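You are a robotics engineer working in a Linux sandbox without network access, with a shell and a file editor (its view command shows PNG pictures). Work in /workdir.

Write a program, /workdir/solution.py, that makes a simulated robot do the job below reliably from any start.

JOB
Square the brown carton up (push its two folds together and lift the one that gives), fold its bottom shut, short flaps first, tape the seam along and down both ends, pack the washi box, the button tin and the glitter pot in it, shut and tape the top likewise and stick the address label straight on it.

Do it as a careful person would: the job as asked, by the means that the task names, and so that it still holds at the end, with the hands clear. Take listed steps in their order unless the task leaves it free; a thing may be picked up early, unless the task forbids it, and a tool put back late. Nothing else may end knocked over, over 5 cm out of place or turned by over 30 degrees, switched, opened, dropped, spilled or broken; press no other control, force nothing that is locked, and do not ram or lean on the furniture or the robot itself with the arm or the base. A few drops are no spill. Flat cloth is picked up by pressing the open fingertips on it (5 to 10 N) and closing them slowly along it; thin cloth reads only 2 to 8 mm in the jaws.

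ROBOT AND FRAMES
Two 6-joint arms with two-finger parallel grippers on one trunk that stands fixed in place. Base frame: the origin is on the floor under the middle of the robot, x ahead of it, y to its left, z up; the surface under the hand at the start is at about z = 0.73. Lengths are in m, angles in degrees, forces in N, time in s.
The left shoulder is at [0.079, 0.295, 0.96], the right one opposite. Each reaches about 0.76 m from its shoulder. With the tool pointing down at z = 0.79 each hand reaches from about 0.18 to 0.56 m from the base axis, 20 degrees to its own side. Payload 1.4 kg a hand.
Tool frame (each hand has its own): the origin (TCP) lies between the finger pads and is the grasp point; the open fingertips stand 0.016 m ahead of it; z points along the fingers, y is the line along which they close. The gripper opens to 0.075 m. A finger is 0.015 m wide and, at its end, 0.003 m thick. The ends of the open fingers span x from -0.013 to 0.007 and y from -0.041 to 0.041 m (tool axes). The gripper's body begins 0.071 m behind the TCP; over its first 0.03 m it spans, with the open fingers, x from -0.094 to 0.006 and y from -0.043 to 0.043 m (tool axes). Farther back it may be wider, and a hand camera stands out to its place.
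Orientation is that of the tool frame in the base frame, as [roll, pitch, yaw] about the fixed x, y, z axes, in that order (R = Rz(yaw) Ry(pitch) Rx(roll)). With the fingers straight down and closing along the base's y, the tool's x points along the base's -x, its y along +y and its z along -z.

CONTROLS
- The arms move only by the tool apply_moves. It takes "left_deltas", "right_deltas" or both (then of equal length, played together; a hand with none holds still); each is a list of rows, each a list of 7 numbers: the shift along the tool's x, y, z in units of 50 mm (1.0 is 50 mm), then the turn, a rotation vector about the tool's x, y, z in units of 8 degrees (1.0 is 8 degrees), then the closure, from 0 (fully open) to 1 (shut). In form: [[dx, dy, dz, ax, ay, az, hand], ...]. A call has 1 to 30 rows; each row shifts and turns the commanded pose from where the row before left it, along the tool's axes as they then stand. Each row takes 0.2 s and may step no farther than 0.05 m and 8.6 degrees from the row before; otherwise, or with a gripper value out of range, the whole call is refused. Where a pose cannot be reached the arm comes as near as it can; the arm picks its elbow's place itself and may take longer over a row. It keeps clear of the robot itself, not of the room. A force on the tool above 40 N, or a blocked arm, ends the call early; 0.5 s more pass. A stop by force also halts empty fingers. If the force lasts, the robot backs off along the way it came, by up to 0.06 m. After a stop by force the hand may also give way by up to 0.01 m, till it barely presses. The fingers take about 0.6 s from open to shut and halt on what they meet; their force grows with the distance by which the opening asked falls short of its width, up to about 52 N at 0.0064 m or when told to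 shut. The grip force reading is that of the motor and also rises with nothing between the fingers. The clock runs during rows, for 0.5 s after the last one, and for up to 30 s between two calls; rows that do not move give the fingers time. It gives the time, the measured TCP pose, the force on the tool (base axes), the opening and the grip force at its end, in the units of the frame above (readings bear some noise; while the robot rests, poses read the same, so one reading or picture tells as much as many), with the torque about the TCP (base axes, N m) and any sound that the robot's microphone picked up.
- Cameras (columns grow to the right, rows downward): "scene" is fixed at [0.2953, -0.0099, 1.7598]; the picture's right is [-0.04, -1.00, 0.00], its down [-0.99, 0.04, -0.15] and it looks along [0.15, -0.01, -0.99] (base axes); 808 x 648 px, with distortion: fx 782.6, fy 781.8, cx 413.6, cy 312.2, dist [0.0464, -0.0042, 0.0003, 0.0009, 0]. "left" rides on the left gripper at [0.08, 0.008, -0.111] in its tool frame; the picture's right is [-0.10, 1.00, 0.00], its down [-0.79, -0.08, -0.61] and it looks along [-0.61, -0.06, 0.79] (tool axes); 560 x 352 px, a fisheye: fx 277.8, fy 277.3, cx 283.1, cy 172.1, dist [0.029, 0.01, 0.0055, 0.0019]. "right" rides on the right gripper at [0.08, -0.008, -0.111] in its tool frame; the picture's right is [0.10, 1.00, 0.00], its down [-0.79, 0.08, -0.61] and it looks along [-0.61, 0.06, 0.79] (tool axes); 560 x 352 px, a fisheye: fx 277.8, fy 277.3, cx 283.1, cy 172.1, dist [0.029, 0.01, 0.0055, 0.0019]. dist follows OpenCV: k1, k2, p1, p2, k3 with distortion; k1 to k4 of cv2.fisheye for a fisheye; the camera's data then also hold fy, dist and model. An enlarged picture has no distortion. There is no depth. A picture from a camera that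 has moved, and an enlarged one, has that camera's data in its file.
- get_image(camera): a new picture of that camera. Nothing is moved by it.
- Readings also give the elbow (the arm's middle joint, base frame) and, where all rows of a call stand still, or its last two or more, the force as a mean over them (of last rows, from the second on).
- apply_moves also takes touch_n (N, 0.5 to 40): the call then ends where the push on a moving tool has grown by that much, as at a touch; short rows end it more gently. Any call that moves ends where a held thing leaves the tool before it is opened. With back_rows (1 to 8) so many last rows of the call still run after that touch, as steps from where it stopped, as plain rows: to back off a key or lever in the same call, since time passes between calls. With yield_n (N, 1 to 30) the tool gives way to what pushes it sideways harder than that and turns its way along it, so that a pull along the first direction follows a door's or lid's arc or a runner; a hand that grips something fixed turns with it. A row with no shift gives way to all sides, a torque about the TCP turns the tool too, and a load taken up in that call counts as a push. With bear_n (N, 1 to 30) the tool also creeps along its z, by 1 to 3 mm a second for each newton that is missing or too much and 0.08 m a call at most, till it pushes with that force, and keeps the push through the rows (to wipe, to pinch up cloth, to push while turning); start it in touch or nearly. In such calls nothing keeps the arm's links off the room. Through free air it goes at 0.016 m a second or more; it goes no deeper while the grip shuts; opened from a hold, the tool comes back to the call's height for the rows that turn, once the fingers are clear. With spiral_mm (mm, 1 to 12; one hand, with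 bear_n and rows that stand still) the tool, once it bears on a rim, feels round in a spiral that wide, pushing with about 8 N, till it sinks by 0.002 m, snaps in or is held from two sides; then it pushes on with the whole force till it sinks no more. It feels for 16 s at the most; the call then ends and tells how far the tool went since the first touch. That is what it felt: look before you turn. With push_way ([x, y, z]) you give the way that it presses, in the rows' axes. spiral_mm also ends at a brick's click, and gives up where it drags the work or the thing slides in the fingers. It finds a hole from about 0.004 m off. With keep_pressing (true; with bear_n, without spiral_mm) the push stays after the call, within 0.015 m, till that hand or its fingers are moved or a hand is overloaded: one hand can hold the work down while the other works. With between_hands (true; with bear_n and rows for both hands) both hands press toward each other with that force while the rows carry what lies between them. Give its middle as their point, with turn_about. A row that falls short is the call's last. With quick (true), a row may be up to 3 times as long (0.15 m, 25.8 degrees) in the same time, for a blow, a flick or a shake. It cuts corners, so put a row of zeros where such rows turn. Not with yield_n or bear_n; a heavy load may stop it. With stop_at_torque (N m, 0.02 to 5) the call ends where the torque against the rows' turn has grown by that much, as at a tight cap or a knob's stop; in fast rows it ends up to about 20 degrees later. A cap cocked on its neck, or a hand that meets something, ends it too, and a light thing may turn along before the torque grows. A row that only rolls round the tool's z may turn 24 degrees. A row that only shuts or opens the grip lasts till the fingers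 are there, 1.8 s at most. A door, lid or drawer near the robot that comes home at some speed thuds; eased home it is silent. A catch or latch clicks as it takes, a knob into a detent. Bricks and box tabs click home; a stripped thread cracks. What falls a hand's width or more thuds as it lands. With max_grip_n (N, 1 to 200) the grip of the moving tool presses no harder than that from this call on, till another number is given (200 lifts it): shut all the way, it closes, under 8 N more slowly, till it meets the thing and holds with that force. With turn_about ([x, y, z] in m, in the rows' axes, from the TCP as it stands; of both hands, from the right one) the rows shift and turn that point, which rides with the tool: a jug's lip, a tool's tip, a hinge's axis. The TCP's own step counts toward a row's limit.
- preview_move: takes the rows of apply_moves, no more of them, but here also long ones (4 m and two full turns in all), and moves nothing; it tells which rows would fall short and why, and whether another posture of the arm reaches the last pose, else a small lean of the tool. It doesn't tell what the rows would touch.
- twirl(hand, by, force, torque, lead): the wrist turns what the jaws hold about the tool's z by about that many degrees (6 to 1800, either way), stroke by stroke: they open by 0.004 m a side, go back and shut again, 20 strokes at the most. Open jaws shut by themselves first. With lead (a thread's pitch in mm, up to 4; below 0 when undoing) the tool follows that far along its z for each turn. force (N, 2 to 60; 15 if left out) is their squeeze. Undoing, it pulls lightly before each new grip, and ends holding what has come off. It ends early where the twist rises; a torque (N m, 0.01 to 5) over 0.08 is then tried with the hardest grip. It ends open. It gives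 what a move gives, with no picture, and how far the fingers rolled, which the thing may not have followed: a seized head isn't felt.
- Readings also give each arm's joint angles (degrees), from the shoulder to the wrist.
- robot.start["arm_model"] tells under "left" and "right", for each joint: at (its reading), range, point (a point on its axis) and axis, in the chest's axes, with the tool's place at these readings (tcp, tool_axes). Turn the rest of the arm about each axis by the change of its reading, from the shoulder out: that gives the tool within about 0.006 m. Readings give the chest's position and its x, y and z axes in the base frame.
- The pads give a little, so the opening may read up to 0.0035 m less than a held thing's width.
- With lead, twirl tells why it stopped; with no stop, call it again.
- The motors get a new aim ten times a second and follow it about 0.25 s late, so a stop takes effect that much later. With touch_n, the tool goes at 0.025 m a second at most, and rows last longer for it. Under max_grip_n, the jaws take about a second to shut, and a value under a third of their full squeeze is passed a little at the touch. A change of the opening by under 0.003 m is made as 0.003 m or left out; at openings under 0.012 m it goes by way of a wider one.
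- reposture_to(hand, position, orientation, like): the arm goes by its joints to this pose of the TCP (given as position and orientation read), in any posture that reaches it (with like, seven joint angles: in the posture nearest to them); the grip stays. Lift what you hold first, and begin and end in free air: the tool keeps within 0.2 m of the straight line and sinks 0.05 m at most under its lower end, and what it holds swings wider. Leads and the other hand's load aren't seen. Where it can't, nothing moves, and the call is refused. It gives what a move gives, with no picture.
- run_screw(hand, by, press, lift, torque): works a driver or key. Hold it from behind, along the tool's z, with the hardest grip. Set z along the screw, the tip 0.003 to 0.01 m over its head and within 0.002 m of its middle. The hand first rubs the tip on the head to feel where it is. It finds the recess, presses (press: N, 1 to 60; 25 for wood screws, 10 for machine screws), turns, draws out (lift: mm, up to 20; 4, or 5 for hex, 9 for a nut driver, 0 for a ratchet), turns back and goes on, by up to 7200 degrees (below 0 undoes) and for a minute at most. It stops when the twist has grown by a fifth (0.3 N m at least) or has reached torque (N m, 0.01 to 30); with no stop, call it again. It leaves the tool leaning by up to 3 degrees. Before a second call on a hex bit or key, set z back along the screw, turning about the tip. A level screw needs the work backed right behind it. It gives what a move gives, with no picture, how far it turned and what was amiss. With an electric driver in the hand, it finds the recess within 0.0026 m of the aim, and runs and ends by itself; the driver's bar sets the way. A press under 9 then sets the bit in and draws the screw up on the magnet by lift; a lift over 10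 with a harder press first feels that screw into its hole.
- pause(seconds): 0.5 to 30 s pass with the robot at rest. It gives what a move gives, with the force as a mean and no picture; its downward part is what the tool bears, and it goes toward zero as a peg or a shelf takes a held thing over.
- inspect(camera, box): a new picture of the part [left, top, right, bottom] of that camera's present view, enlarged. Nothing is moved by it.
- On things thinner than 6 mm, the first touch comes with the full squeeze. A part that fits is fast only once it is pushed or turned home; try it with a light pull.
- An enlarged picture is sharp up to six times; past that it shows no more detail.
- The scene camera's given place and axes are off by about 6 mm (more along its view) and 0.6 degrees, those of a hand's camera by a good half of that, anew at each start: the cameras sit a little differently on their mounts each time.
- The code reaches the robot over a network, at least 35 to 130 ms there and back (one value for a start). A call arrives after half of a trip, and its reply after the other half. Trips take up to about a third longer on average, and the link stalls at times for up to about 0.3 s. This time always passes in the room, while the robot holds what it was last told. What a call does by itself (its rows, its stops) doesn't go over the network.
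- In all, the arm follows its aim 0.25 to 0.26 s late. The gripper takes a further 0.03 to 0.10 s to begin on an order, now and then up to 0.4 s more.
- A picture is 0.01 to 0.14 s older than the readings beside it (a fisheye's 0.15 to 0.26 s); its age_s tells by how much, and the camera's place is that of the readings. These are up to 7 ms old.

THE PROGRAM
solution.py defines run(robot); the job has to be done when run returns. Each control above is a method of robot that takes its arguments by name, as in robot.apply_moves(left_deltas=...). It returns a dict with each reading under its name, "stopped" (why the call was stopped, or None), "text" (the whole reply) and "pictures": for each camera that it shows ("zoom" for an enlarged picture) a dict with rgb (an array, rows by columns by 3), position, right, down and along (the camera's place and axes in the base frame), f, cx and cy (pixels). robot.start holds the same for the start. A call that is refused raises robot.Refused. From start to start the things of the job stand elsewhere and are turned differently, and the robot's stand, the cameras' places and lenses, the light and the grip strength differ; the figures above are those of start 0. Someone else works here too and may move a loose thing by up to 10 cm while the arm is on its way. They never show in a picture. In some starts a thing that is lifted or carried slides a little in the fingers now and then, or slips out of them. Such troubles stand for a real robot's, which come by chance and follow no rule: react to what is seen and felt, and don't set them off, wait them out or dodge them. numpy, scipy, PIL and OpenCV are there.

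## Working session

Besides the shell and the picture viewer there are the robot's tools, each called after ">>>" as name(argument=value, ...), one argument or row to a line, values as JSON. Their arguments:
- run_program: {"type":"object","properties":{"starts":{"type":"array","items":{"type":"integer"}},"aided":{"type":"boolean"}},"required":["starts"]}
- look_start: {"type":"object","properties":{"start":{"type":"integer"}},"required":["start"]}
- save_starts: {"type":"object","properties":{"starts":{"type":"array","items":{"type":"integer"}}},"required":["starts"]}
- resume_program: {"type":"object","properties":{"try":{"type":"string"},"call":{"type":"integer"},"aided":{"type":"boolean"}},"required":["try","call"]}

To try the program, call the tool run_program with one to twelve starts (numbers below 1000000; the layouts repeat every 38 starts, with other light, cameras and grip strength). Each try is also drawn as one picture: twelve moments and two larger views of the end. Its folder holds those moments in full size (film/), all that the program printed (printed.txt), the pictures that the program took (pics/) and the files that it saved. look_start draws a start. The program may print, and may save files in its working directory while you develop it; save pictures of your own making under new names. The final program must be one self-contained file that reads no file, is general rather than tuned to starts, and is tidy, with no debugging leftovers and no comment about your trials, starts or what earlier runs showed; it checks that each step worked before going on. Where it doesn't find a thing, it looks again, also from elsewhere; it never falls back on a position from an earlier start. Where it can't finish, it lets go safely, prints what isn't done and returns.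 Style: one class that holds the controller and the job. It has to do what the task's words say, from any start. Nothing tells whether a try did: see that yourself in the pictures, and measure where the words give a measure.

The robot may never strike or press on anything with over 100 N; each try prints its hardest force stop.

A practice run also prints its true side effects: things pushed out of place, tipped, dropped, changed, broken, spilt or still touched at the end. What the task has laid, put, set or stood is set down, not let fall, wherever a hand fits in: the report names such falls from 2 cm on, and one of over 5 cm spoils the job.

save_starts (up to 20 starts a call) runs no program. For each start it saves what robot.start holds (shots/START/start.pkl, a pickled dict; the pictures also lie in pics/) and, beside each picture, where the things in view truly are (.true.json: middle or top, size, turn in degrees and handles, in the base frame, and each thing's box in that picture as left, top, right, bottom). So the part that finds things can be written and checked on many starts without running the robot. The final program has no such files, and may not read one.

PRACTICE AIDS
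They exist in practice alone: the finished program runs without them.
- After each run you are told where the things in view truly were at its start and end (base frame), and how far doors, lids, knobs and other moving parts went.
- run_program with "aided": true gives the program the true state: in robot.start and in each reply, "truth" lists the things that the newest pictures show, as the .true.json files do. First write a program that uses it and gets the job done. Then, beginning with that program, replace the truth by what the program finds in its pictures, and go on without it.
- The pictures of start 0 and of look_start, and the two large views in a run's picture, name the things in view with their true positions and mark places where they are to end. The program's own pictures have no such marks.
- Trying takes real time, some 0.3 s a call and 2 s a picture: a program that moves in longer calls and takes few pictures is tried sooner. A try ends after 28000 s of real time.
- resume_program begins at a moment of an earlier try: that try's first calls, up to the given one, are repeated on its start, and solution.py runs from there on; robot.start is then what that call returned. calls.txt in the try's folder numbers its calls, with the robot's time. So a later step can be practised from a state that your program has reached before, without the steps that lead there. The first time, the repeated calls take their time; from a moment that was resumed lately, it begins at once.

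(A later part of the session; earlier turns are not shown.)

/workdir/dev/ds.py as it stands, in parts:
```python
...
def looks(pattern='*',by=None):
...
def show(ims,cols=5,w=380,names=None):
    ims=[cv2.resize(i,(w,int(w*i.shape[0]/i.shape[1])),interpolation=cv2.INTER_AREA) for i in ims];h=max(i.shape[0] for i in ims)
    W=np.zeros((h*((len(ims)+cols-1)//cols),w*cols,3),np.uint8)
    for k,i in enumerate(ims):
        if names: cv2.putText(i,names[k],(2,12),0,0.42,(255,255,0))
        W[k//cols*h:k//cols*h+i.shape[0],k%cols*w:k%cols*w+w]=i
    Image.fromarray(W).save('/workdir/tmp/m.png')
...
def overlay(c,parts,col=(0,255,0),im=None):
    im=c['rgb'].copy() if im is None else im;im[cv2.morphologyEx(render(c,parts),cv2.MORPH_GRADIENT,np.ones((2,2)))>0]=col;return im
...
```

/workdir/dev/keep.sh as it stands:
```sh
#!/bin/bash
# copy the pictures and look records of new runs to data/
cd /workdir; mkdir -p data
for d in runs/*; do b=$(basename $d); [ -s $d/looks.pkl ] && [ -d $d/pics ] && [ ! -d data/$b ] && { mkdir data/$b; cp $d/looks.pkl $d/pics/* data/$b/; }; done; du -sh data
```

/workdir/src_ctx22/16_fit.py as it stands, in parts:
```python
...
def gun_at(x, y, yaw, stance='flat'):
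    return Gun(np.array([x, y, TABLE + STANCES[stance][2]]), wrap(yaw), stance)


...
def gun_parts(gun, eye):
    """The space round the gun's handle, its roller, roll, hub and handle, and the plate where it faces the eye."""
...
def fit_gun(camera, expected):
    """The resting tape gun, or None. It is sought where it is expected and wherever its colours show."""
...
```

```bash
cd /workdir; dev/keep.sh >/dev/null; dev/sm 146_start232 "^ (trouble|gun|taped|recover|drag )|stopped|out of|blocked|force" 150 | head -60
```

```text
 gun flat [463 -597] -11 err [23 -26 0] 7 0
 gun flat [472 -605] -13 err [32 -34 0] 5 0
 gun flat [472 -604] -12 err [32 -33 0] 6 0
 34 46 grip_gun:gr r [559 -609 788] e [46 4 50] [3 -12 1] F [0 -1 12] o 8 m 47 stopped in row 1 (right hand): the force on the tool passed its limit a
 trouble moving the tape gun stopped in row 1 (right hand): the force on the tool passed its limit 
 recover
 39 reposture_to clock: 54.5 left_position: [0.2719, 0.2888, 1.0534] left_orientation: [-179.6, 35.5, 177.8] left_contact_force: [0.9, -1.1, -0.6] lef
 40 reposture_to clock: 55.3 left_position: [0.2719, 0.2891, 1.0534] left_orientation: [-179.7, 35.5, 177.5] left_contact_force: [0.1, -1.3, -1.2] lef
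 gun flat [535 -648] -10 err [44 -32 0] 4 0
 gun flat [528 -639] -11 err [37 -23 0] 3 0
 gun flat [551 -652] -5 err [60 -36 0] 9 0
 trouble moving the tape gun the fingers missed the handle of the tape gun
 recover
 gun flat [591 -647] -9 err [41 -21 0] 4 0
 drag right [719 -641 784] [-231 47 0] 0 16
 gun flat [416 -650] 3 err [37 -26 0] 2 0
 gun flat [408 -650] 5 err [29 -26 0] 4 0
 gun flat [409 -648] 5 err [30 -24 0] 4 0
 87 131 grip_gun:mo r [449 -641 757] e [-2 3 19] [2 0 0] F [3 -3 -2] o 75 m 54 stopped in row 7 (right hand): the force on the tool passed its limit a
 trouble moving the tape gun stopped in row 7 (right hand): the force on the tool passed its limit 
 recover
 91 reposture_to clock: 137.8 left_position: [0.2715, 0.2887, 1.0534] left_orientation: [-179.8, 35.4, 177.3] left_contact_force: [-1.1, 0.1, -2.1] le
 92 reposture_to clock: 138.6 left_position: [0.2715, 0.2887, 1.0534] left_orientation: [-179.8, 35.4, 177.3] left_contact_force: [-0.6, -0.7, -1.4] l
 gun flat [417 -647] 4 err [29 -27 0] 5 0
 gun flat [423 -644] 5 err [35 -24 0] 6 0
102 153 grip_gun:mo r [466 -640 784] e [1 0 47] [3 -2 -1] F [-1 -2 10] o 75 m 51 stopped in row 7 (right hand): the force on the tool passed its limit
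 trouble moving the tape gun stopped in row 7 (right hand): the force on the tool passed its limit 
 recover
106 reposture_to clock: 159.9 left_position: [0.2718, 0.288, 1.0528] left_orientation: [-179.9, 35.3, 177.1] left_contact_force: [-1.5, 1.0, -3.1] lef
107 reposture_to clock: 160.7 left_position: [0.2718, 0.288, 1.0528] left_orientation: [-179.9, 35.3, 177.1] left_contact_force: [-0.8, 1.8, -3.2] lef
 gun flat [419 -646] 4 err [28 -28 0] 5 0
 gun flat [421 -642] 4 err [30 -24 0] 5 0
117 175 grip_gun:mo r [463 -638 768] e [0 1 30] [1 0 0] F [5 -6 3] o 75 m 54 stopped in row 7 (right hand): the force on the tool passed its limit at 
 trouble moving the tape gun stopped in row 7 (right hand): the force on the tool passed its limit 
 recover
121 reposture_to clock: 181.6 left_position: [0.2715, 0.2893, 1.0534] left_orientation: [-179.8, 35.5, 177.5] left_contact_force: [1.0, -1.8, 2.3] lef
122 reposture_to clock: 182.4 left_position: [0.2715, 0.2894, 1.0534] left_orientation: [-179.8, 35.5, 177.5] left_contact_force: [1.3, -0.6, 2.0] lef
 gun flat [426 -644] 3 err [29 -28 0] 4 0
 gun flat [431 -640] 4 err [34 -24 0] 5 0
132 198 grip_gun:mo r [481 -634 783] e [8 3 45] [3 -4 -1] F [-2 2 4] o 75 m 49 stopped in row 7 (right hand): the force on the tool passed its limit a
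 trouble moving the tape gun stopped in row 7 (right hand): the force on the tool passed its limit 
 recover
136 reposture_to clock: 203.9 left_position: [0.2716, 0.2878, 1.0532] left_orientation: [-179.9, 35.4, 177.1] left_contact_force: [-0.4, 2.3, -2.5] le
137 reposture_to clock: 204.8 left_position: [0.2716, 0.2878, 1.0532] left_orientation: [-179.9, 35.4, 177.1] left_contact_force: [-1.1, 1.9, -3.2] le
 gun flat [444 -637] 2 err [33 -28 0] 5 0
 gun flat [443 -633] 2 err [32 -24 0] 5 0
147 221 grip_gun:mo r [500 -626 782] e [15 6 45] [5 -6 -1] F [3 -5 7] o 75 m 46 stopped in row 7 (right hand): the force on the tool passed its limit 
 trouble moving the tape gun stopped in row 7 (right hand): the force on the tool passed its limit 
 recover
151 reposture_to clock: 227.2 left_position: [0.2717, 0.2885, 1.0533] left_orientation: [-179.9, 35.4, 177.2] left_contact_force: [-0.9, 0.8, -2.8] le
152 reposture_to clock: 228.1 left_position: [0.2717, 0.2885, 1.0533] left_orientation: [-179.9, 35.4, 177.2] left_contact_force: [-1.3, -0.5, -2.1] l
 gun flat [463 -629] 0 err [34 -28 0] 5 0
 gun flat [470 -627] 0 err [41 -26 0] 5 0
162 243 grip_gun:mo r [517 -626 786] e [6 1 49] [3 -4 -1] F [3 -4 12] o 75 m 32 stopped in row 7 (right hand): the force on the tool passed its limit 
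 trouble moving the tape gun stopped in row 7 (right hand): the force on the tool passed its limit 
 recover
166 reposture_to clock: 250.0 left_position: [0.2715, 0.2874, 1.0534] left_orientation: [-179.9, 35.4, 176.9] left_contact_force: [-1.2, 0.9, -2.7] le
167 reposture_to clock: 250.8 left_position: [0.2716, 0.2882, 1.0532] left_orientation: [-179.9, 35.4, 177.1] left_contact_force: [-1.0, 0.0, -3.0] le
 gun flat [473 -630] -1 err [36 -33 0] 5 0
 gun flat [467 -622] -1 err [30 -25 0] 5 0
```

```bash
cd /workdir && dev/sm 146_start237 "^ (trouble|gun|taped|recover|drag )|stopped|out of|blocked|force" 150 | head -70
```

```text
 gun flat [484 -619] 3 err [25 -12 0] 3 0
 gun flat [488 -625] 3 err [29 -18 0] 3 0
 gun flat [503 -620] 3 err [44 -13 0] 3 0
 trouble moving the tape gun the fingers missed the handle of the tape gun
 recover
 gun flat [511 -589] 4 err [32 -15 0] 4 0
 gun flat [514 -588] 2 err [35 -14 0] 2 0
 49 70 grip_gun:gr r [595 -573 785] e [39 14 48] [6 -10 2] F [2 -2 14] o 31 m 18 stopped in row 1 (right hand): the force on the tool passed its limit
 50 73 grip_gun:gr r [595 -569 786] e [0 3 1] [1 0 0] F [6 -5 -1] o 75 m 15 right hand out of reach, approached as far as the arm can:row 1 (row 1: th
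 trouble moving the tape gun stopped in row 1 (right hand): the force on the tool passed its limit 
 recover
 54 reposture_to clock: 80.1 left_position: [0.272, 0.2884, 1.054] left_orientation: [-179.4, 35.4, 177.7] left_contact_force: [-1.4, -1.4, -3.4] left
 55 reposture_to clock: 80.9 left_position: [0.272, 0.2881, 1.0539] left_orientation: [-179.5, 35.4, 177.5] left_contact_force: [-0.3, -0.5, -1.1] lef
 gun flat [563 -580] -13 err [38 -24 0] 3 0
 gun flat [568 -581] -9 err [43 -25 0] 7 0
 66 98 grip_gun:gr r [652 -607 777] e [40 -19 39] [-3 -10 0] F [9 -5 0] o 0 m 16 stopped in row 1 (right hand): the force on the tool passed its limit
 trouble moving the tape gun stopped in row 1 (right hand): the force on the tool passed its limit 
 recover
 71 reposture_to clock: 106.5 left_position: [0.2718, 0.2876, 1.0539] left_orientation: [-179.7, 35.4, 177.3] left_contact_force: [1.0, 0.3, 1.9] left
 72 reposture_to clock: 107.4 left_position: [0.2718, 0.2885, 1.0539] left_orientation: [-179.6, 35.4, 177.6] left_contact_force: [-0.3, -1.3, -0.1] l
 gun flat [637 -546] -24 err [45 -30 0] 4 0
 gun flat [622 -531] -28 err [30 -15 0] 0 0
 drag right [746 -566 784] [-262 -69 0] 0 16
 gun flat [445 -520] -56 err [7 -24 0] 5 0
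 gun flat [451 -530] -58 err [13 -34 0] 3 0
 gun flat [458 -543] -59 err [20 -47 0] 2 0
106 160 grip_gun:mo r [510 -586 766] e [31 -6 29] [-1 -8 0] F [1 0 -3] o 75 m 66 stopped in row 7 (right hand): the force on the tool passed its limit
 trouble moving the tape gun stopped in row 7 (right hand): the force on the tool passed its limit 
 recover
110 reposture_to clock: 166.4 left_position: [0.272, 0.2889, 1.0535] left_orientation: [-179.7, 35.2, 177.5] left_contact_force: [-0.8, -1.5, -0.6] le
111 reposture_to clock: 167.2 left_position: [0.272, 0.2889, 1.0535] left_orientation: [-179.7, 35.2, 177.5] left_contact_force: [-0.7, -2.1, -1.7] le
 gun flat [505 -552] -67 err [12 -40 0] 3 0
 gun flat [505 -556] -69 err [12 -44 0] 1 0
 gun flat [425 -654] 26 err [20 -9 0] 1 0
 gun flat [425 -654] 27 err [20 -9 0] 2 0
 gun flat [406 -652] 25 err [1 -7 0] 0 0
 taped True [1.0, 1.0, 1.0] 0
 gun flat [418 -652] 24 err [18 -10 0] 1 0
 gun flat [404 -652] 22 err [4 -10 0] -1 0
398 706 tape_half:mo r [530 -337 816] e [7 -1 32] [0 -1 0] F [-1 0 1] o 0 m 42 stopped in row 13 (right hand): the held thing left the tool; the comma
 trouble taping stopped in row 13 (right hand): the held thing left the tool; the comm
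 recover
402 reposture_to clock: 713.2 left_position: [0.2774, 0.2843, 1.0554] left_orientation: [-178.9, 36.9, 176.1] left_contact_force: [-1.0, 0.0, -2.5] le
403 reposture_to clock: 714.0 left_position: [0.272, 0.288, 1.0535] left_orientation: [-179.9, 35.5, 176.6] left_contact_force: [-0.5, 0.3, -3.1] left
 taped False [0.87] 0
 gun on its roll [780 -558] 141 err [41 14 0] 3 90
 gun on its roll [764 -579] 138 err [25 -7 0] 0 90
 drag right [669 -495 833] [53 60 0] 0 5
 gun None true [748 -553 762] 146.0 90
 gun None true [748 -553 762] 146.0 90
 gun on its roll [782 -553] 146 err [34 0 0] 0 90
 gun on its roll [771 -560] 147 err [23 -7 0] 1 90
 drag right [664 -491 833] [44 67 0] 0 5
 gun on its roll [771 -526] 158 err [23 -4 0] 0 90
 gun on its roll [770 -526] 158 err [22 -4 0] 0 90
 drag right [651 -478 833] [30 74 0] 0 5
 gun on its roll [770 -523] 159 err [21 -2 0] 1 90
 gun on its roll [772 -526] 158 err [23 -5 0] 0 90
 drag right [654 -479 833] [29 74 0] 0 5
 gun on its roll [761 -509] 164 err [20 -2 0] 1 90
 gun on its roll [763 -511] 163 err [22 -4 0] 0 90
 drag right [641 -473 833] [24 76 0] 0 5
 gun on its roll [762 -509] 164 err [21 -2 0] 1 90
 gun on its roll [763 -511] 163 err [22 -4 0] 0 90
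 drag right [641 -474 833] [23 77 0] 0 5
 gun on its roll [761 -508] 164 err [20 -1 0] 1 90
 gun on its roll [764 -510] 163 err [23 -3 0] 0 90
 drag right [641 -473 833] [23 77 0] 0 5
 gun on its roll [761 -508] 164 err [20 -2 0] 1 90
 gun on its roll [765 -509] 163 err [24 -3 0] 0 90
```

```bash
cd /workdir && export OMP_NUM_THREADS=1 && sed -n '/^def gun_at/,$p' src/16_fit.py | sed -n '1,75p'; cat > tmp/v.py <<'E'
exec(open('/workdir/dev/ds.py').read())
I=[];N=[]
for run in('146_start232','146_start237','146_start230'):
    k=0
    for d in looks(run,'grip_gun sight_gun'):
        t=d['T'].get('red tape gun');c=d['camera']
        if not t: continue
        T=gun_at(*t['handles'][0][:2],t['yaw']);g=fit_gun(c,T)
        im=overlay(c,gun_parts(g,c['position']));im=overlay(c,gun_parts(T,c['position']),(255,0,255),im);I.append(im);N.append(d['name']+' '+d['by'][0]);k+=1
        if k==2: break
show(I,2,700,N)
E
python3 tmp/v.py
```

```text
def gun_at(x, y, yaw, stance='flat'):
    return Gun(np.array([x, y, TABLE + STANCES[stance][2]]), wrap(yaw), stance)


def gun_axes(gun):
    return turn(Z, gun.yaw) @ turn(Y, STANCES[gun.stance][1]) @ turn(X, STANCES[gun.stance][0])


def gun_point(gun, point):
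    return gun.handle + gun_axes(gun) @ point


def gun_parts(gun, eye):
    """The space round the gun's handle, its roller, roll, hub and handle, and the plate where it faces the eye."""
    axes = gun_axes(gun)
    side = np.sign((eye - gun.handle) @ axes[:, 2])
    parts = [cuboid(0.017 * Z, 0, (0.15, 0.06, 0.034)), cylinder(ROLLER + 0.024 * Z, ROLLER_RADIUS, 0.048),
             cylinder(GUN_ROLL + 0.024 * Z, ROLL_RADIUS, 0.048), cylinder(GUN_ROLL + 0.024 * side * Z, 0.037, 0),
             cuboid(0.017 * Z, 0, (0.125, HANDLE_WIDTH, 0.034)), GUN_PLATE]
    return [gun.handle + part @ axes.T for part in parts[:5 + (side < 0)]]


def fit_gun(camera, expected):
    """The resting tape gun, or None. It is sought where it is expected and wherever its colours show."""
    def fit(stance):
        starts = [(*(expected.handle + shift)[:2], expected.yaw + by) for shift in (0, *0.02 * CIRCLE[::3]) for by in (-8, 0, 8)]
        anchors = (GUN_ROLL + 0.035 * Y, 0 * Y) if stance == 'flipped' else (GUN_ROLL, GUN_ROLL + 0.03 * X)
        starts += [(*(spot - gun_axes(gun_at(0, 0, yaw, stance)) @ anchor)[:2], yaw)
                   for spot, anchor, yaw in product(coloured, anchors, range(0, 360, 8))]
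        values, share = fit_solids(camera, gains, lambda *trial: gun_parts(gun_at(*trial, stance), camera['position']), starts, (0.01, 0.01, 5))
        image = render(camera, gun_parts(gun_at(*values, stance), camera['position']))
        roll, handle = (np.count_nonzero((image == number) & (gains[number - 1] > 0)) > 60 for number in (3, 5))
        unmoved = stance == expected.stance and np.linalg.norm(values[:2] - expected.handle[:2]) < 0.03
        shown = handle and (roll or unmoved and np.count_nonzero(image == 3) < 200)
        return shown * share * np.count_nonzero(image), *values, stance

    seen = hues(camera)
    coloured = spots(camera, np.maximum(seen['orange'], seen['red']), 0.08, expected.handle + 0.02 * Z, 0.5)
    orange, red = (np.maximum(seen[hue], seen['hidden']) for hue in ('orange', 'red'))
    gains = [-0.5 * np.maximum(red, 0), 0.2 * np.maximum(orange, seen['grey']), 0.7 * np.maximum(orange, red - 1),
             0.5 * np.maximum(red, orange - 1), red, 0.3 * seen['grey'] - 0.1]
    score, *values = max(map(fit, STANCES))
    return gun_at(*values) if score > 400 else None


def fit_fingers(camera, position, axes):
    """The shift, across the line of sight, from where the shut fingers are read to be to where they show."""
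    across = np.array([camera['right'], camera['down']])
    window = render(camera, [position + FINGERTIP * axes[:, 2] + 0.035 * CIRCLE[:, :2] @ across])
    starts = grid(*[np.arange(-0.024, 0.025, 0.008)] * 2, 0).reshape(-1, 3)[:, :2]
    return fit_solids(camera, [hues(camera)['grey'] * window], lambda *shift: [position + FINGERS @ axes.T + shift @ across],
                      starts, (0.004, 0.004))[0] @ across
```

View /workdir/tmp/m.png

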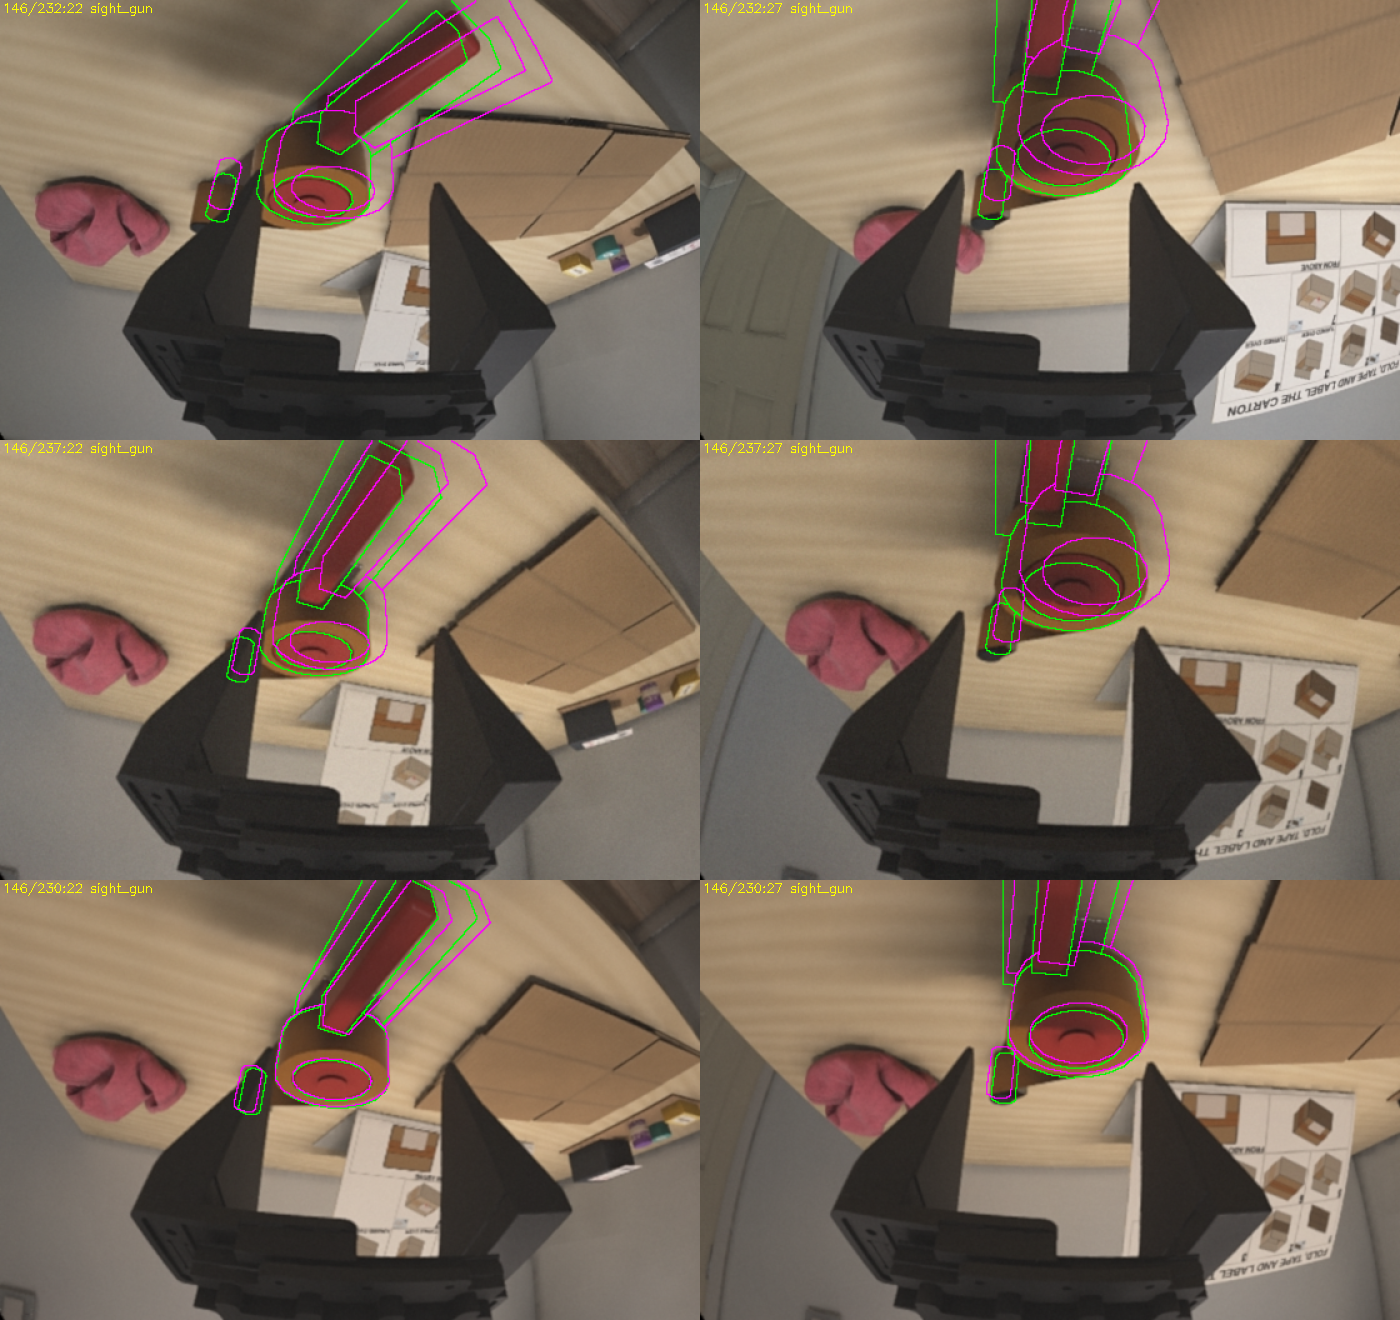

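```bash
cd /workdir && dev/lg2 146_start232 27 35 110; dev/lg2 146_start232 82 88 110;  dev/lg2 146_start237 27 37 110; dev/lg2 146_start230 27 37 110
```

```text
27 get_image right
gun flat [472 -605] -13 err [32 -34 0] 5 0
28 38 rise:li r [507 -605 886] e [3 -1 0] [0 -1 0] F [-2 0 -2] o 75 m 26 
29 39 travel:sw r [516 -614 890] e [4 0 4] [0 -1 1] F [-7 5 -2] o 75 m 16 
30 40 travel:mo r [509 -610 819] e [-4 4 1] [1 1 1] F [1 0 1] o 75 m 35 
31 41 grip_gun:tr r [514 -615 819] e [2 0 1] [0 0 0] F [-7 4 0] o 75 m 35 
32 get_image right
gun flat [472 -604] -12 err [32 -33 0] 6 0
33 45 grip_gun:mo r [536 -608 771] e [24 4 34] [3 -7 0] F [-9 0 36] o 75 m 47 
34 46 grip_gun:gr r [559 -609 788] e [46 4 50] [3 -12 1] F [0 -1 12] o 8 m 47 stopped in row 1 (right hand): t
35 48 grip_gun:gr r [568 -603 794] e [9 5 6] [1 -2 1] F [-5 5 13] o 75 m 44 
trouble moving the tape gun stopped in row 1 (right hand): the force on the tool passed its limit 
recover
82 124 rise:li r [459 -650 885] e [2 -2 -1] [-1 0 -1] F [-3 4 -2] o 75 m 22 
83 125 travel:sw r [449 -646 883] e [-1 1 -3] [0 1 -1] F [6 -6 2] o 75 m 25 
84 126 travel:mo r [447 -643 819] e [-3 3 2] [0 1 -1] F [0 1 2] o 75 m 40 
85 127 grip_gun:tr r [451 -647 817] e [1 -1 -1] [0 0 0] F [-4 6 0] o 75 m 41 
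86 get_image right
gun flat [409 -648] 5 err [30 -24 0] 4 0
87 131 grip_gun:mo r [449 -641 757] e [-2 3 19] [2 0 0] F [3 -3 -2] o 75 m 54 stopped in row 7 (right hand): t
trouble moving the tape gun stopped in row 7 (right hand): the force on the tool passed its limit 
recover
88 132 recover:li r [449 -640 816] e [0 1 0] [0 0 0] F [0 0 -2] o 75 m 39 
27 get_image right
gun flat [488 -625] 3 err [29 -18 0] 3 0
28 39 rise:li r [531 -617 890] e [5 0 5] [0 -1 0] F [-8 5 -1] o 75 m 4 
29 40 travel:sw r [525 -622 884] e [-7 1 -3] [0 2 0] F [5 -4 0] o 75 m 22 
30 41 travel:mo r [528 -621 821] e [-5 1 2] [0 1 0] F [0 0 1] o 75 m 40 
31 42 grip_gun:tr r [534 -624 819] e [2 -2 0] [0 0 0] F [-6 5 0] o 75 m 41 
32 get_image right
gun flat [503 -620] 3 err [44 -13 0] 3 0
33 45 grip_gun:mo r [578 -613 777] e [31 5 38] [4 -9 1] F [-7 0 30] o 75 m 42 
34 47 grip_gun:gr r [588 -632 775] e [41 -14 36] [-3 -11 2] F [1 0 17] o 0 m 42 
35 48 grip_gun:gr r [587 -648 775] e [40 -30 36] [-6 -11 -1] F [2 -6 16] o 74 m 42 
trouble moving the tape gun the fingers missed the handle of the tape gun
recover
36 49 recover:li r [552 -622 799] e [6 -4 0] [0 -1 0] F [0 0 -1] o 75 m 36 
37 50 rise:li r [552 -621 889] e [6 -3 2] [-1 -1 0] F [-1 1 -3] o 75 m 15 
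27 get_image right
gun flat [468 -613] 3 err [9 -6 0] 3 0
28 38 rise:li r [508 -612 886] e [4 -2 1] [0 -1 0] F [-3 3 -1] o 75 m 15 
29 39 travel:sw r [512 -612 889] e [3 -1 3] [0 -1 0] F [-8 6 0] o 75 m 10 
30 40 travel:mo r [506 -608 819] e [-4 4 1] [1 1 0] F [1 -3 2] o 75 m 30 
31 42 grip_gun:tr r [511 -613 818] e [2 -1 0] [0 -1 0] F [-6 4 -1] o 75 m 30 
32 get_image right
gun flat [469 -611] 3 err [10 -4 0] 3 0
33 45 grip_gun:mo r [512 -611 739] e [1 -2 1] [0 0 0] F [-2 0 3] o 75 m 41 
34 46 grip_gun:gr r [513 -612 738] e [2 -3 0] [-1 -1 0] F [1 -2 1] o 22 m 41 
35 48 take_gun:sh r [514 -613 784] e [4 -4 -4] [-1 -1 0] F [5 -5 -6] o 22 m 35 
36 50 skim:mo r [432 -631 779] e [-6 2 -3] [0 2 -1] F [5 -7 -6] o 22 m 38 
37 50 lay_gun:tr r [440 -635 784] e [2 -2 2] [-1 0 0] F [-3 3 -5] o 22 m 39 
```

```bash
cd /workdir && ls && wc -l src/*.py && cat src/50_tape.py
```

```text
__pycache__
data
dev
pics
runs
shots
solution.py
src
src_ctx16
src_ctx17
src_ctx18
src_ctx19a
src_ctx21
src_ctx22
src_ctx9
start0
tmp
   219 src/10_geo.py
    70 src/15_vis.py
   300 src/16_fit.py
   162 src/20_ctl.py
   133 src/30_see.py
   358 src/40_carton.py
   192 src/50_tape.py
   206 src/60_pack.py
   147 src/70_label.py
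   152 src/80_job.py
     4 src/90_run.py
  1943 total

    # The tape gun

    def gun_grasp(self, gun, hold, up=0, back=0):
        """The pose that holds the lying gun by its handle. hold gives the tool's axes in those of the gun."""
        return gun.handle + turn(Z, gun.yaw) @ (GUN_GRIP - back * X) + up * Z, turn(Z, gun.yaw) @ hold

    def best_hold(self, *places, back=0):
        """A hold with which the right hand reaches the gun at each of these places, or None."""
        def worth(hold):
            poses = [self.gun_grasp(place, hold, up, back) for place in places for up in (0, 0.08)]
            return min(min(margin('right', *pose), 500 * clearance(*pose, self.others()), 8) for pose in poses)

        leans = (25, 10, 35, -5, -20, -33, -45)[:7 if back else 5]
        hold = max((turn(Y, -lean) @ turn(Z, roll) @ DOWN for roll in (0, 180) for lean in leans), key=worth)
        return hold if worth(hold) > 0 else None

    def gun_lies_at(self, place):
        return (np.linalg.norm(self.gun.handle - place.handle) < 0.03 and abs(wrap(self.gun.yaw - place.yaw)) < 12
                and self.gun.stance == place.stance)

    def grip_gun(self, hold, back=0, force=200):
        """Closes the fingers on the gun's handle, so far back from the usual spot."""
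        expected = self.gun
        self.closure['right'] = OPEN
        self.travel('right', *self.gun_grasp(expected, hold, 0.08, back))
        self.trim('right')
        seen = fit_gun(self.glance('right'), expected)
        self.gun = seen or expected
        if not (seen and self.gun_lies_at(expected)):
            raise InterruptedError('the tape gun is not where it was')
        self.gun_home = self.gun_home or seen
        self.move(0.015, right=[self.gun_grasp(seen, hold, up, back) for up in (0.05, self.gun_rest.handle[2] - seen.handle[2])])
        self.grip(force, right=SHUT)
        if abs(self.now['right_opening'] - HANDLE_WIDTH) > 0.006:
            self.grip(right=OPEN)
            raise InterruptedError('the fingers missed the handle of the tape gun')

    def take_gun(self, hold):
        self.grip_gun(hold)
        self.hold, self.load['right'] = hold, (hold.T @ (GUN_MIDDLE - GUN_GRIP), GUN_WEIGHT * Z)
        self.shift(0.015, right=0.05 * Z)

    def skim(self, pose):
        """Carries the gun to a pose by the arm's joints, low over the table and without swinging out to the left."""
        outline = (GUN_OUTLINE - GUN_GRIP) @ self.hold
        way = [tool_pose('right', angles) for angles in np.linspace(*(joints('right', *end)[0] for end in (self.goal['right'], pose)), 7)]
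        bounds = np.array([(0, position[1] + (outline @ axes[1]).max(), position[2] + (outline @ axes[2]).min()) for position, axes in way])
        wanted = np.linspace(bounds[0], bounds[-1], 7)
        wanted[1:-1, 1] = np.minimum(bounds[1:-1, 1], wanted[:, 1].max() - 0.015)
        self.sag['right'] = 0 * Z, np.eye(3)
        self.move(0.045, 8, right=[(position + shift, axes) for (position, axes), shift in zip(way, wanted - bounds)][1:])

    def lay_gun(self, place):
        self.pivot['right'] = FINGERTIP * Z
        self.skim(self.gun_grasp(place, self.hold, 0.045))
        self.trim('right')
        self.move(0.008, right=self.gun_grasp(place, self.hold, 0.005))
        self.load['right'] = 0 * Z, 0 * Z
        self.move(0.004, 2, right=self.gun_grasp(place, self.hold))
        self.grip(right=OPEN)
        self.gun, self.hold = place, None
        self.shift(right=0.12 * Z)

    def turn_gun_over(self, hold):
        """Lifts the gun loosely by the end of its handle till it hangs, and lowers it onto its other side."""
        def propped(nose, angle, up=0):
            return self.gun_grasp(self.gun_rest, other, 0.25 * sin(angle) + up, 0.27 * cos(angle) - nose)

        other = CARRYING_HOLD if hold[0, 0] > 0 else TAPING_HOLD
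        self.grip_gun(hold, HANDLE_END, 15)
        position, axes = self.goal['right']
        inward = flat(BASE['right'] - position)
        self.move(0.012, right=(position + 0.29 * Z + inward * max(1 - 0.4 / np.linalg.norm(inward), 0), axes))
        self.swing(right=propped(0.05, 90, 0.04))
        self.wait(2)
        self.move(0.01, right=[propped(*stage) for stage in ((0.05, 90), (0.05, 70), (0.05, 50), (0.07, 35), (0.14, 15), (0.205, 0))])
        self.grip(right=OPEN)
        self.gun = self.gun_rest
        self.lift(0.12, 'right')

    def draw_gun(self):
        """Presses on the gun's roll, and tips the gun over where it stands on edge or else draws it into reach."""
        roll, plate = gun_point(self.gun, GUN_ROLL), -gun_axes(self.gun)[:, 2]
        if abs(plate[2]) < 0.5:
            by = 0.08 * plate * (1 if roll[0] + 0.15 * plate[0] > self.edge and distance(roll + 0.12 * plate, self.things['leaflet']) else -1)
            self.drag('right', roll + ROLL_RADIUS * Z, by, 0, 5)
        else:
            by = np.array([max(0.36 - self.gun.handle[0], self.edge + 0.08 - roll[0]), -0.6 - self.gun.handle[1], 0])
            self.drag('right', roll + 0.025 * Z, by, 0, 16)
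        self.gun = self.gun._replace(handle=self.gun.handle + by)

    def bring_gun(self, place):
        """Sees to it that the gun lies at a place, the right way up."""
        def carry():
            if self.gun.stance == 'flat' and (hold := self.best_hold(self.gun, place)) is not None:
                self.take_gun(hold)
                self.lay_gun(place)
            elif self.gun.stance == 'flipped' and (hold := self.best_hold(self.gun, back=HANDLE_END)) is not None:
                self.turn_gun_over(hold)
            else:
                self.draw_gun()

        def there():
            self.find_gun()
            return self.gun_lies_at(place)

        if not there():
            self.insist('moving the tape gun', carry, there, 10)

    def roller_at(self, across, along, up):
        """The tool pose that puts the middle of the hanging gun's roller at a point by the seam."""
        gun = turn(Z, self.yaw) @ turn(X, 20) @ axes_from(-X, -Z)
        return self.at(across, along, up) + gun @ (GUN_GRIP - ROLLER), gun @ TAPING_HOLD

    def hold_down(self):
        """Presses both long flaps shut under the open left fingers, and looks how far the carton has swayed."""
        axes = slanting('left', 48, -1, self.yaw) @ turn(Z, 180)
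        self.closure['left'] = OPEN
        self.swing(left=tip(self.at(0, 0.07, 0.1), axes), right=PARKED['right'])
        self.move(left=tip(self.at(0, 0.07, 0.06), axes))
        self.trim('left')
        self.move(0.008, left=tip(self.at(0, 0.07, 0.03), axes))
        self.move(0.008, left=(*tip(self.at(0, 0.07, 0), axes), -8 * Z))
        self.bear_down(21, 'left')
        self.middle, self.yaw = fit_held_carton(self.look(self.middle, 0.45), self.middle, self.yaw, self.level)

    def roller_reading(self):
        """Where the roller is read to be, from the middle of the carton's rim."""
        return (self.tip_of('right') - self.middle) @ turn(Z, self.yaw)

    def roll(self, along, up, inward=0, down=0, step=0.005):
        """Takes the roller to a point, pushing with these forces, and steers it back toward its track."""
        push = inward * turn(Z, self.yaw) @ Y - down * Z
        self.move(step, right=(*self.roller_at(self.track + self.steer, along, up), push))
        self.steer += 0.4 * (self.track - self.roller_reading()[0]) * (inward > 0)

    def roll_up_end(self):
        """Rolls up the carton's end and over its edge. Returns where along the seam the roller met the end."""
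        end = -HALF_LENGTH - ROLLER_RADIUS
        self.skim(self.roller_at(0, end - 0.05, TABLE + 0.05 - self.level))
        self.move(right=self.roller_at(self.track, end - 0.035, -0.058))
        self.trim('right')
        self.steer = -0.003
        self.roll(end, -0.058, 12, step=0.008)
        self.roll(end, -0.024, 12)
        end = self.roller_reading()[1] - 0.011
        for up in np.arange(-0.014, 0.025, 0.006):
            self.roll(end, up, 9)
            if self.roller_reading()[1] > end + 0.028:
                return end
        raise InterruptedError('the roller did not get over the edge')

    def roll_along_seam(self, end):
        """Presses the roller onto the seam, rolls it back nearly to the edge and then on past the middle."""
        self.steer = 0.007
        self.roll(end + 0.035, self.roller_reading()[2], step=0.012)
        self.roll(end + 0.035, ROLLER_RADIUS - 0.004, 3, 12, 0.008)
        top = np.clip(self.roller_reading()[2], 0, 0.02) - 0.004
        for along in np.arange(0.027, 0.005, -0.005):
            if self.roller_reading()[1] > end + 0.03:
                self.roll(end + along, top, 3, 12)
        for along in np.linspace(end + 0.06, 0.025, 4):
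            self.steer -= 0.003
            self.roll(along, top, 3, 12, 0.007)
            if self.lag('right')[2] < -0.012:
                raise InterruptedError('the roller ran off the carton')

    def tape_half(self):
        """Rolls tape up the right end of the carton and along the seam past the middle, then tears it off."""
        self.hold_down()
        self.take_gun(TAPING_HOLD)
        self.pivot['right'] = TAPING_HOLD.T @ (ROLLER - GUN_GRIP)
        self.roll_along_seam(self.roll_up_end())
        self.move(0.015, right=[(*self.roller_at(0, 0.02, 0.04), 0 * Z), self.roller_at(0, -0.02, 0.1)])
        self.move(right=[self.roller_at(0, -HALF_LENGTH - aside, up) for aside, up in (
            (-0.06, 0.045), (0.03, 0.045), (0.062, 0), (0.062, TABLE + 0.05 - self.level))])
        self.lay_gun(self.gun_rest)
        self.lift(0.1, 'left')

    def taped_share(self, camera, start, end):
        """How much of a stretch shows tape. It is measured from the carton's right edge: down the end below zero, else along the seam."""
        way = np.arange(start, end, 0.002)
        points = grid(np.arange(-0.06, 0.061, 0.002), np.maximum(way, 0) - HALF_LENGTH, np.minimum(way, 0))
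        return tape_cover(camera, self.middle + points @ turn(Z, self.yaw).T)

    def half_taped(self):
        """Whether tape runs without a gap up the right end and along the shut seam to its middle."""
        scene = self.find_carton()
        side = self.peek('right', self.at(0, -HALF_LENGTH, -0.01), self.at(-0.01, -HALF_LENGTH - 0.16, 0.11))
        return (self.taped_share(side, -0.036, 0.026) > 0.92
                and max(self.taped_share(camera, 0.015, HALF_LENGTH) for camera in (side, scene)) > 0.95)
```

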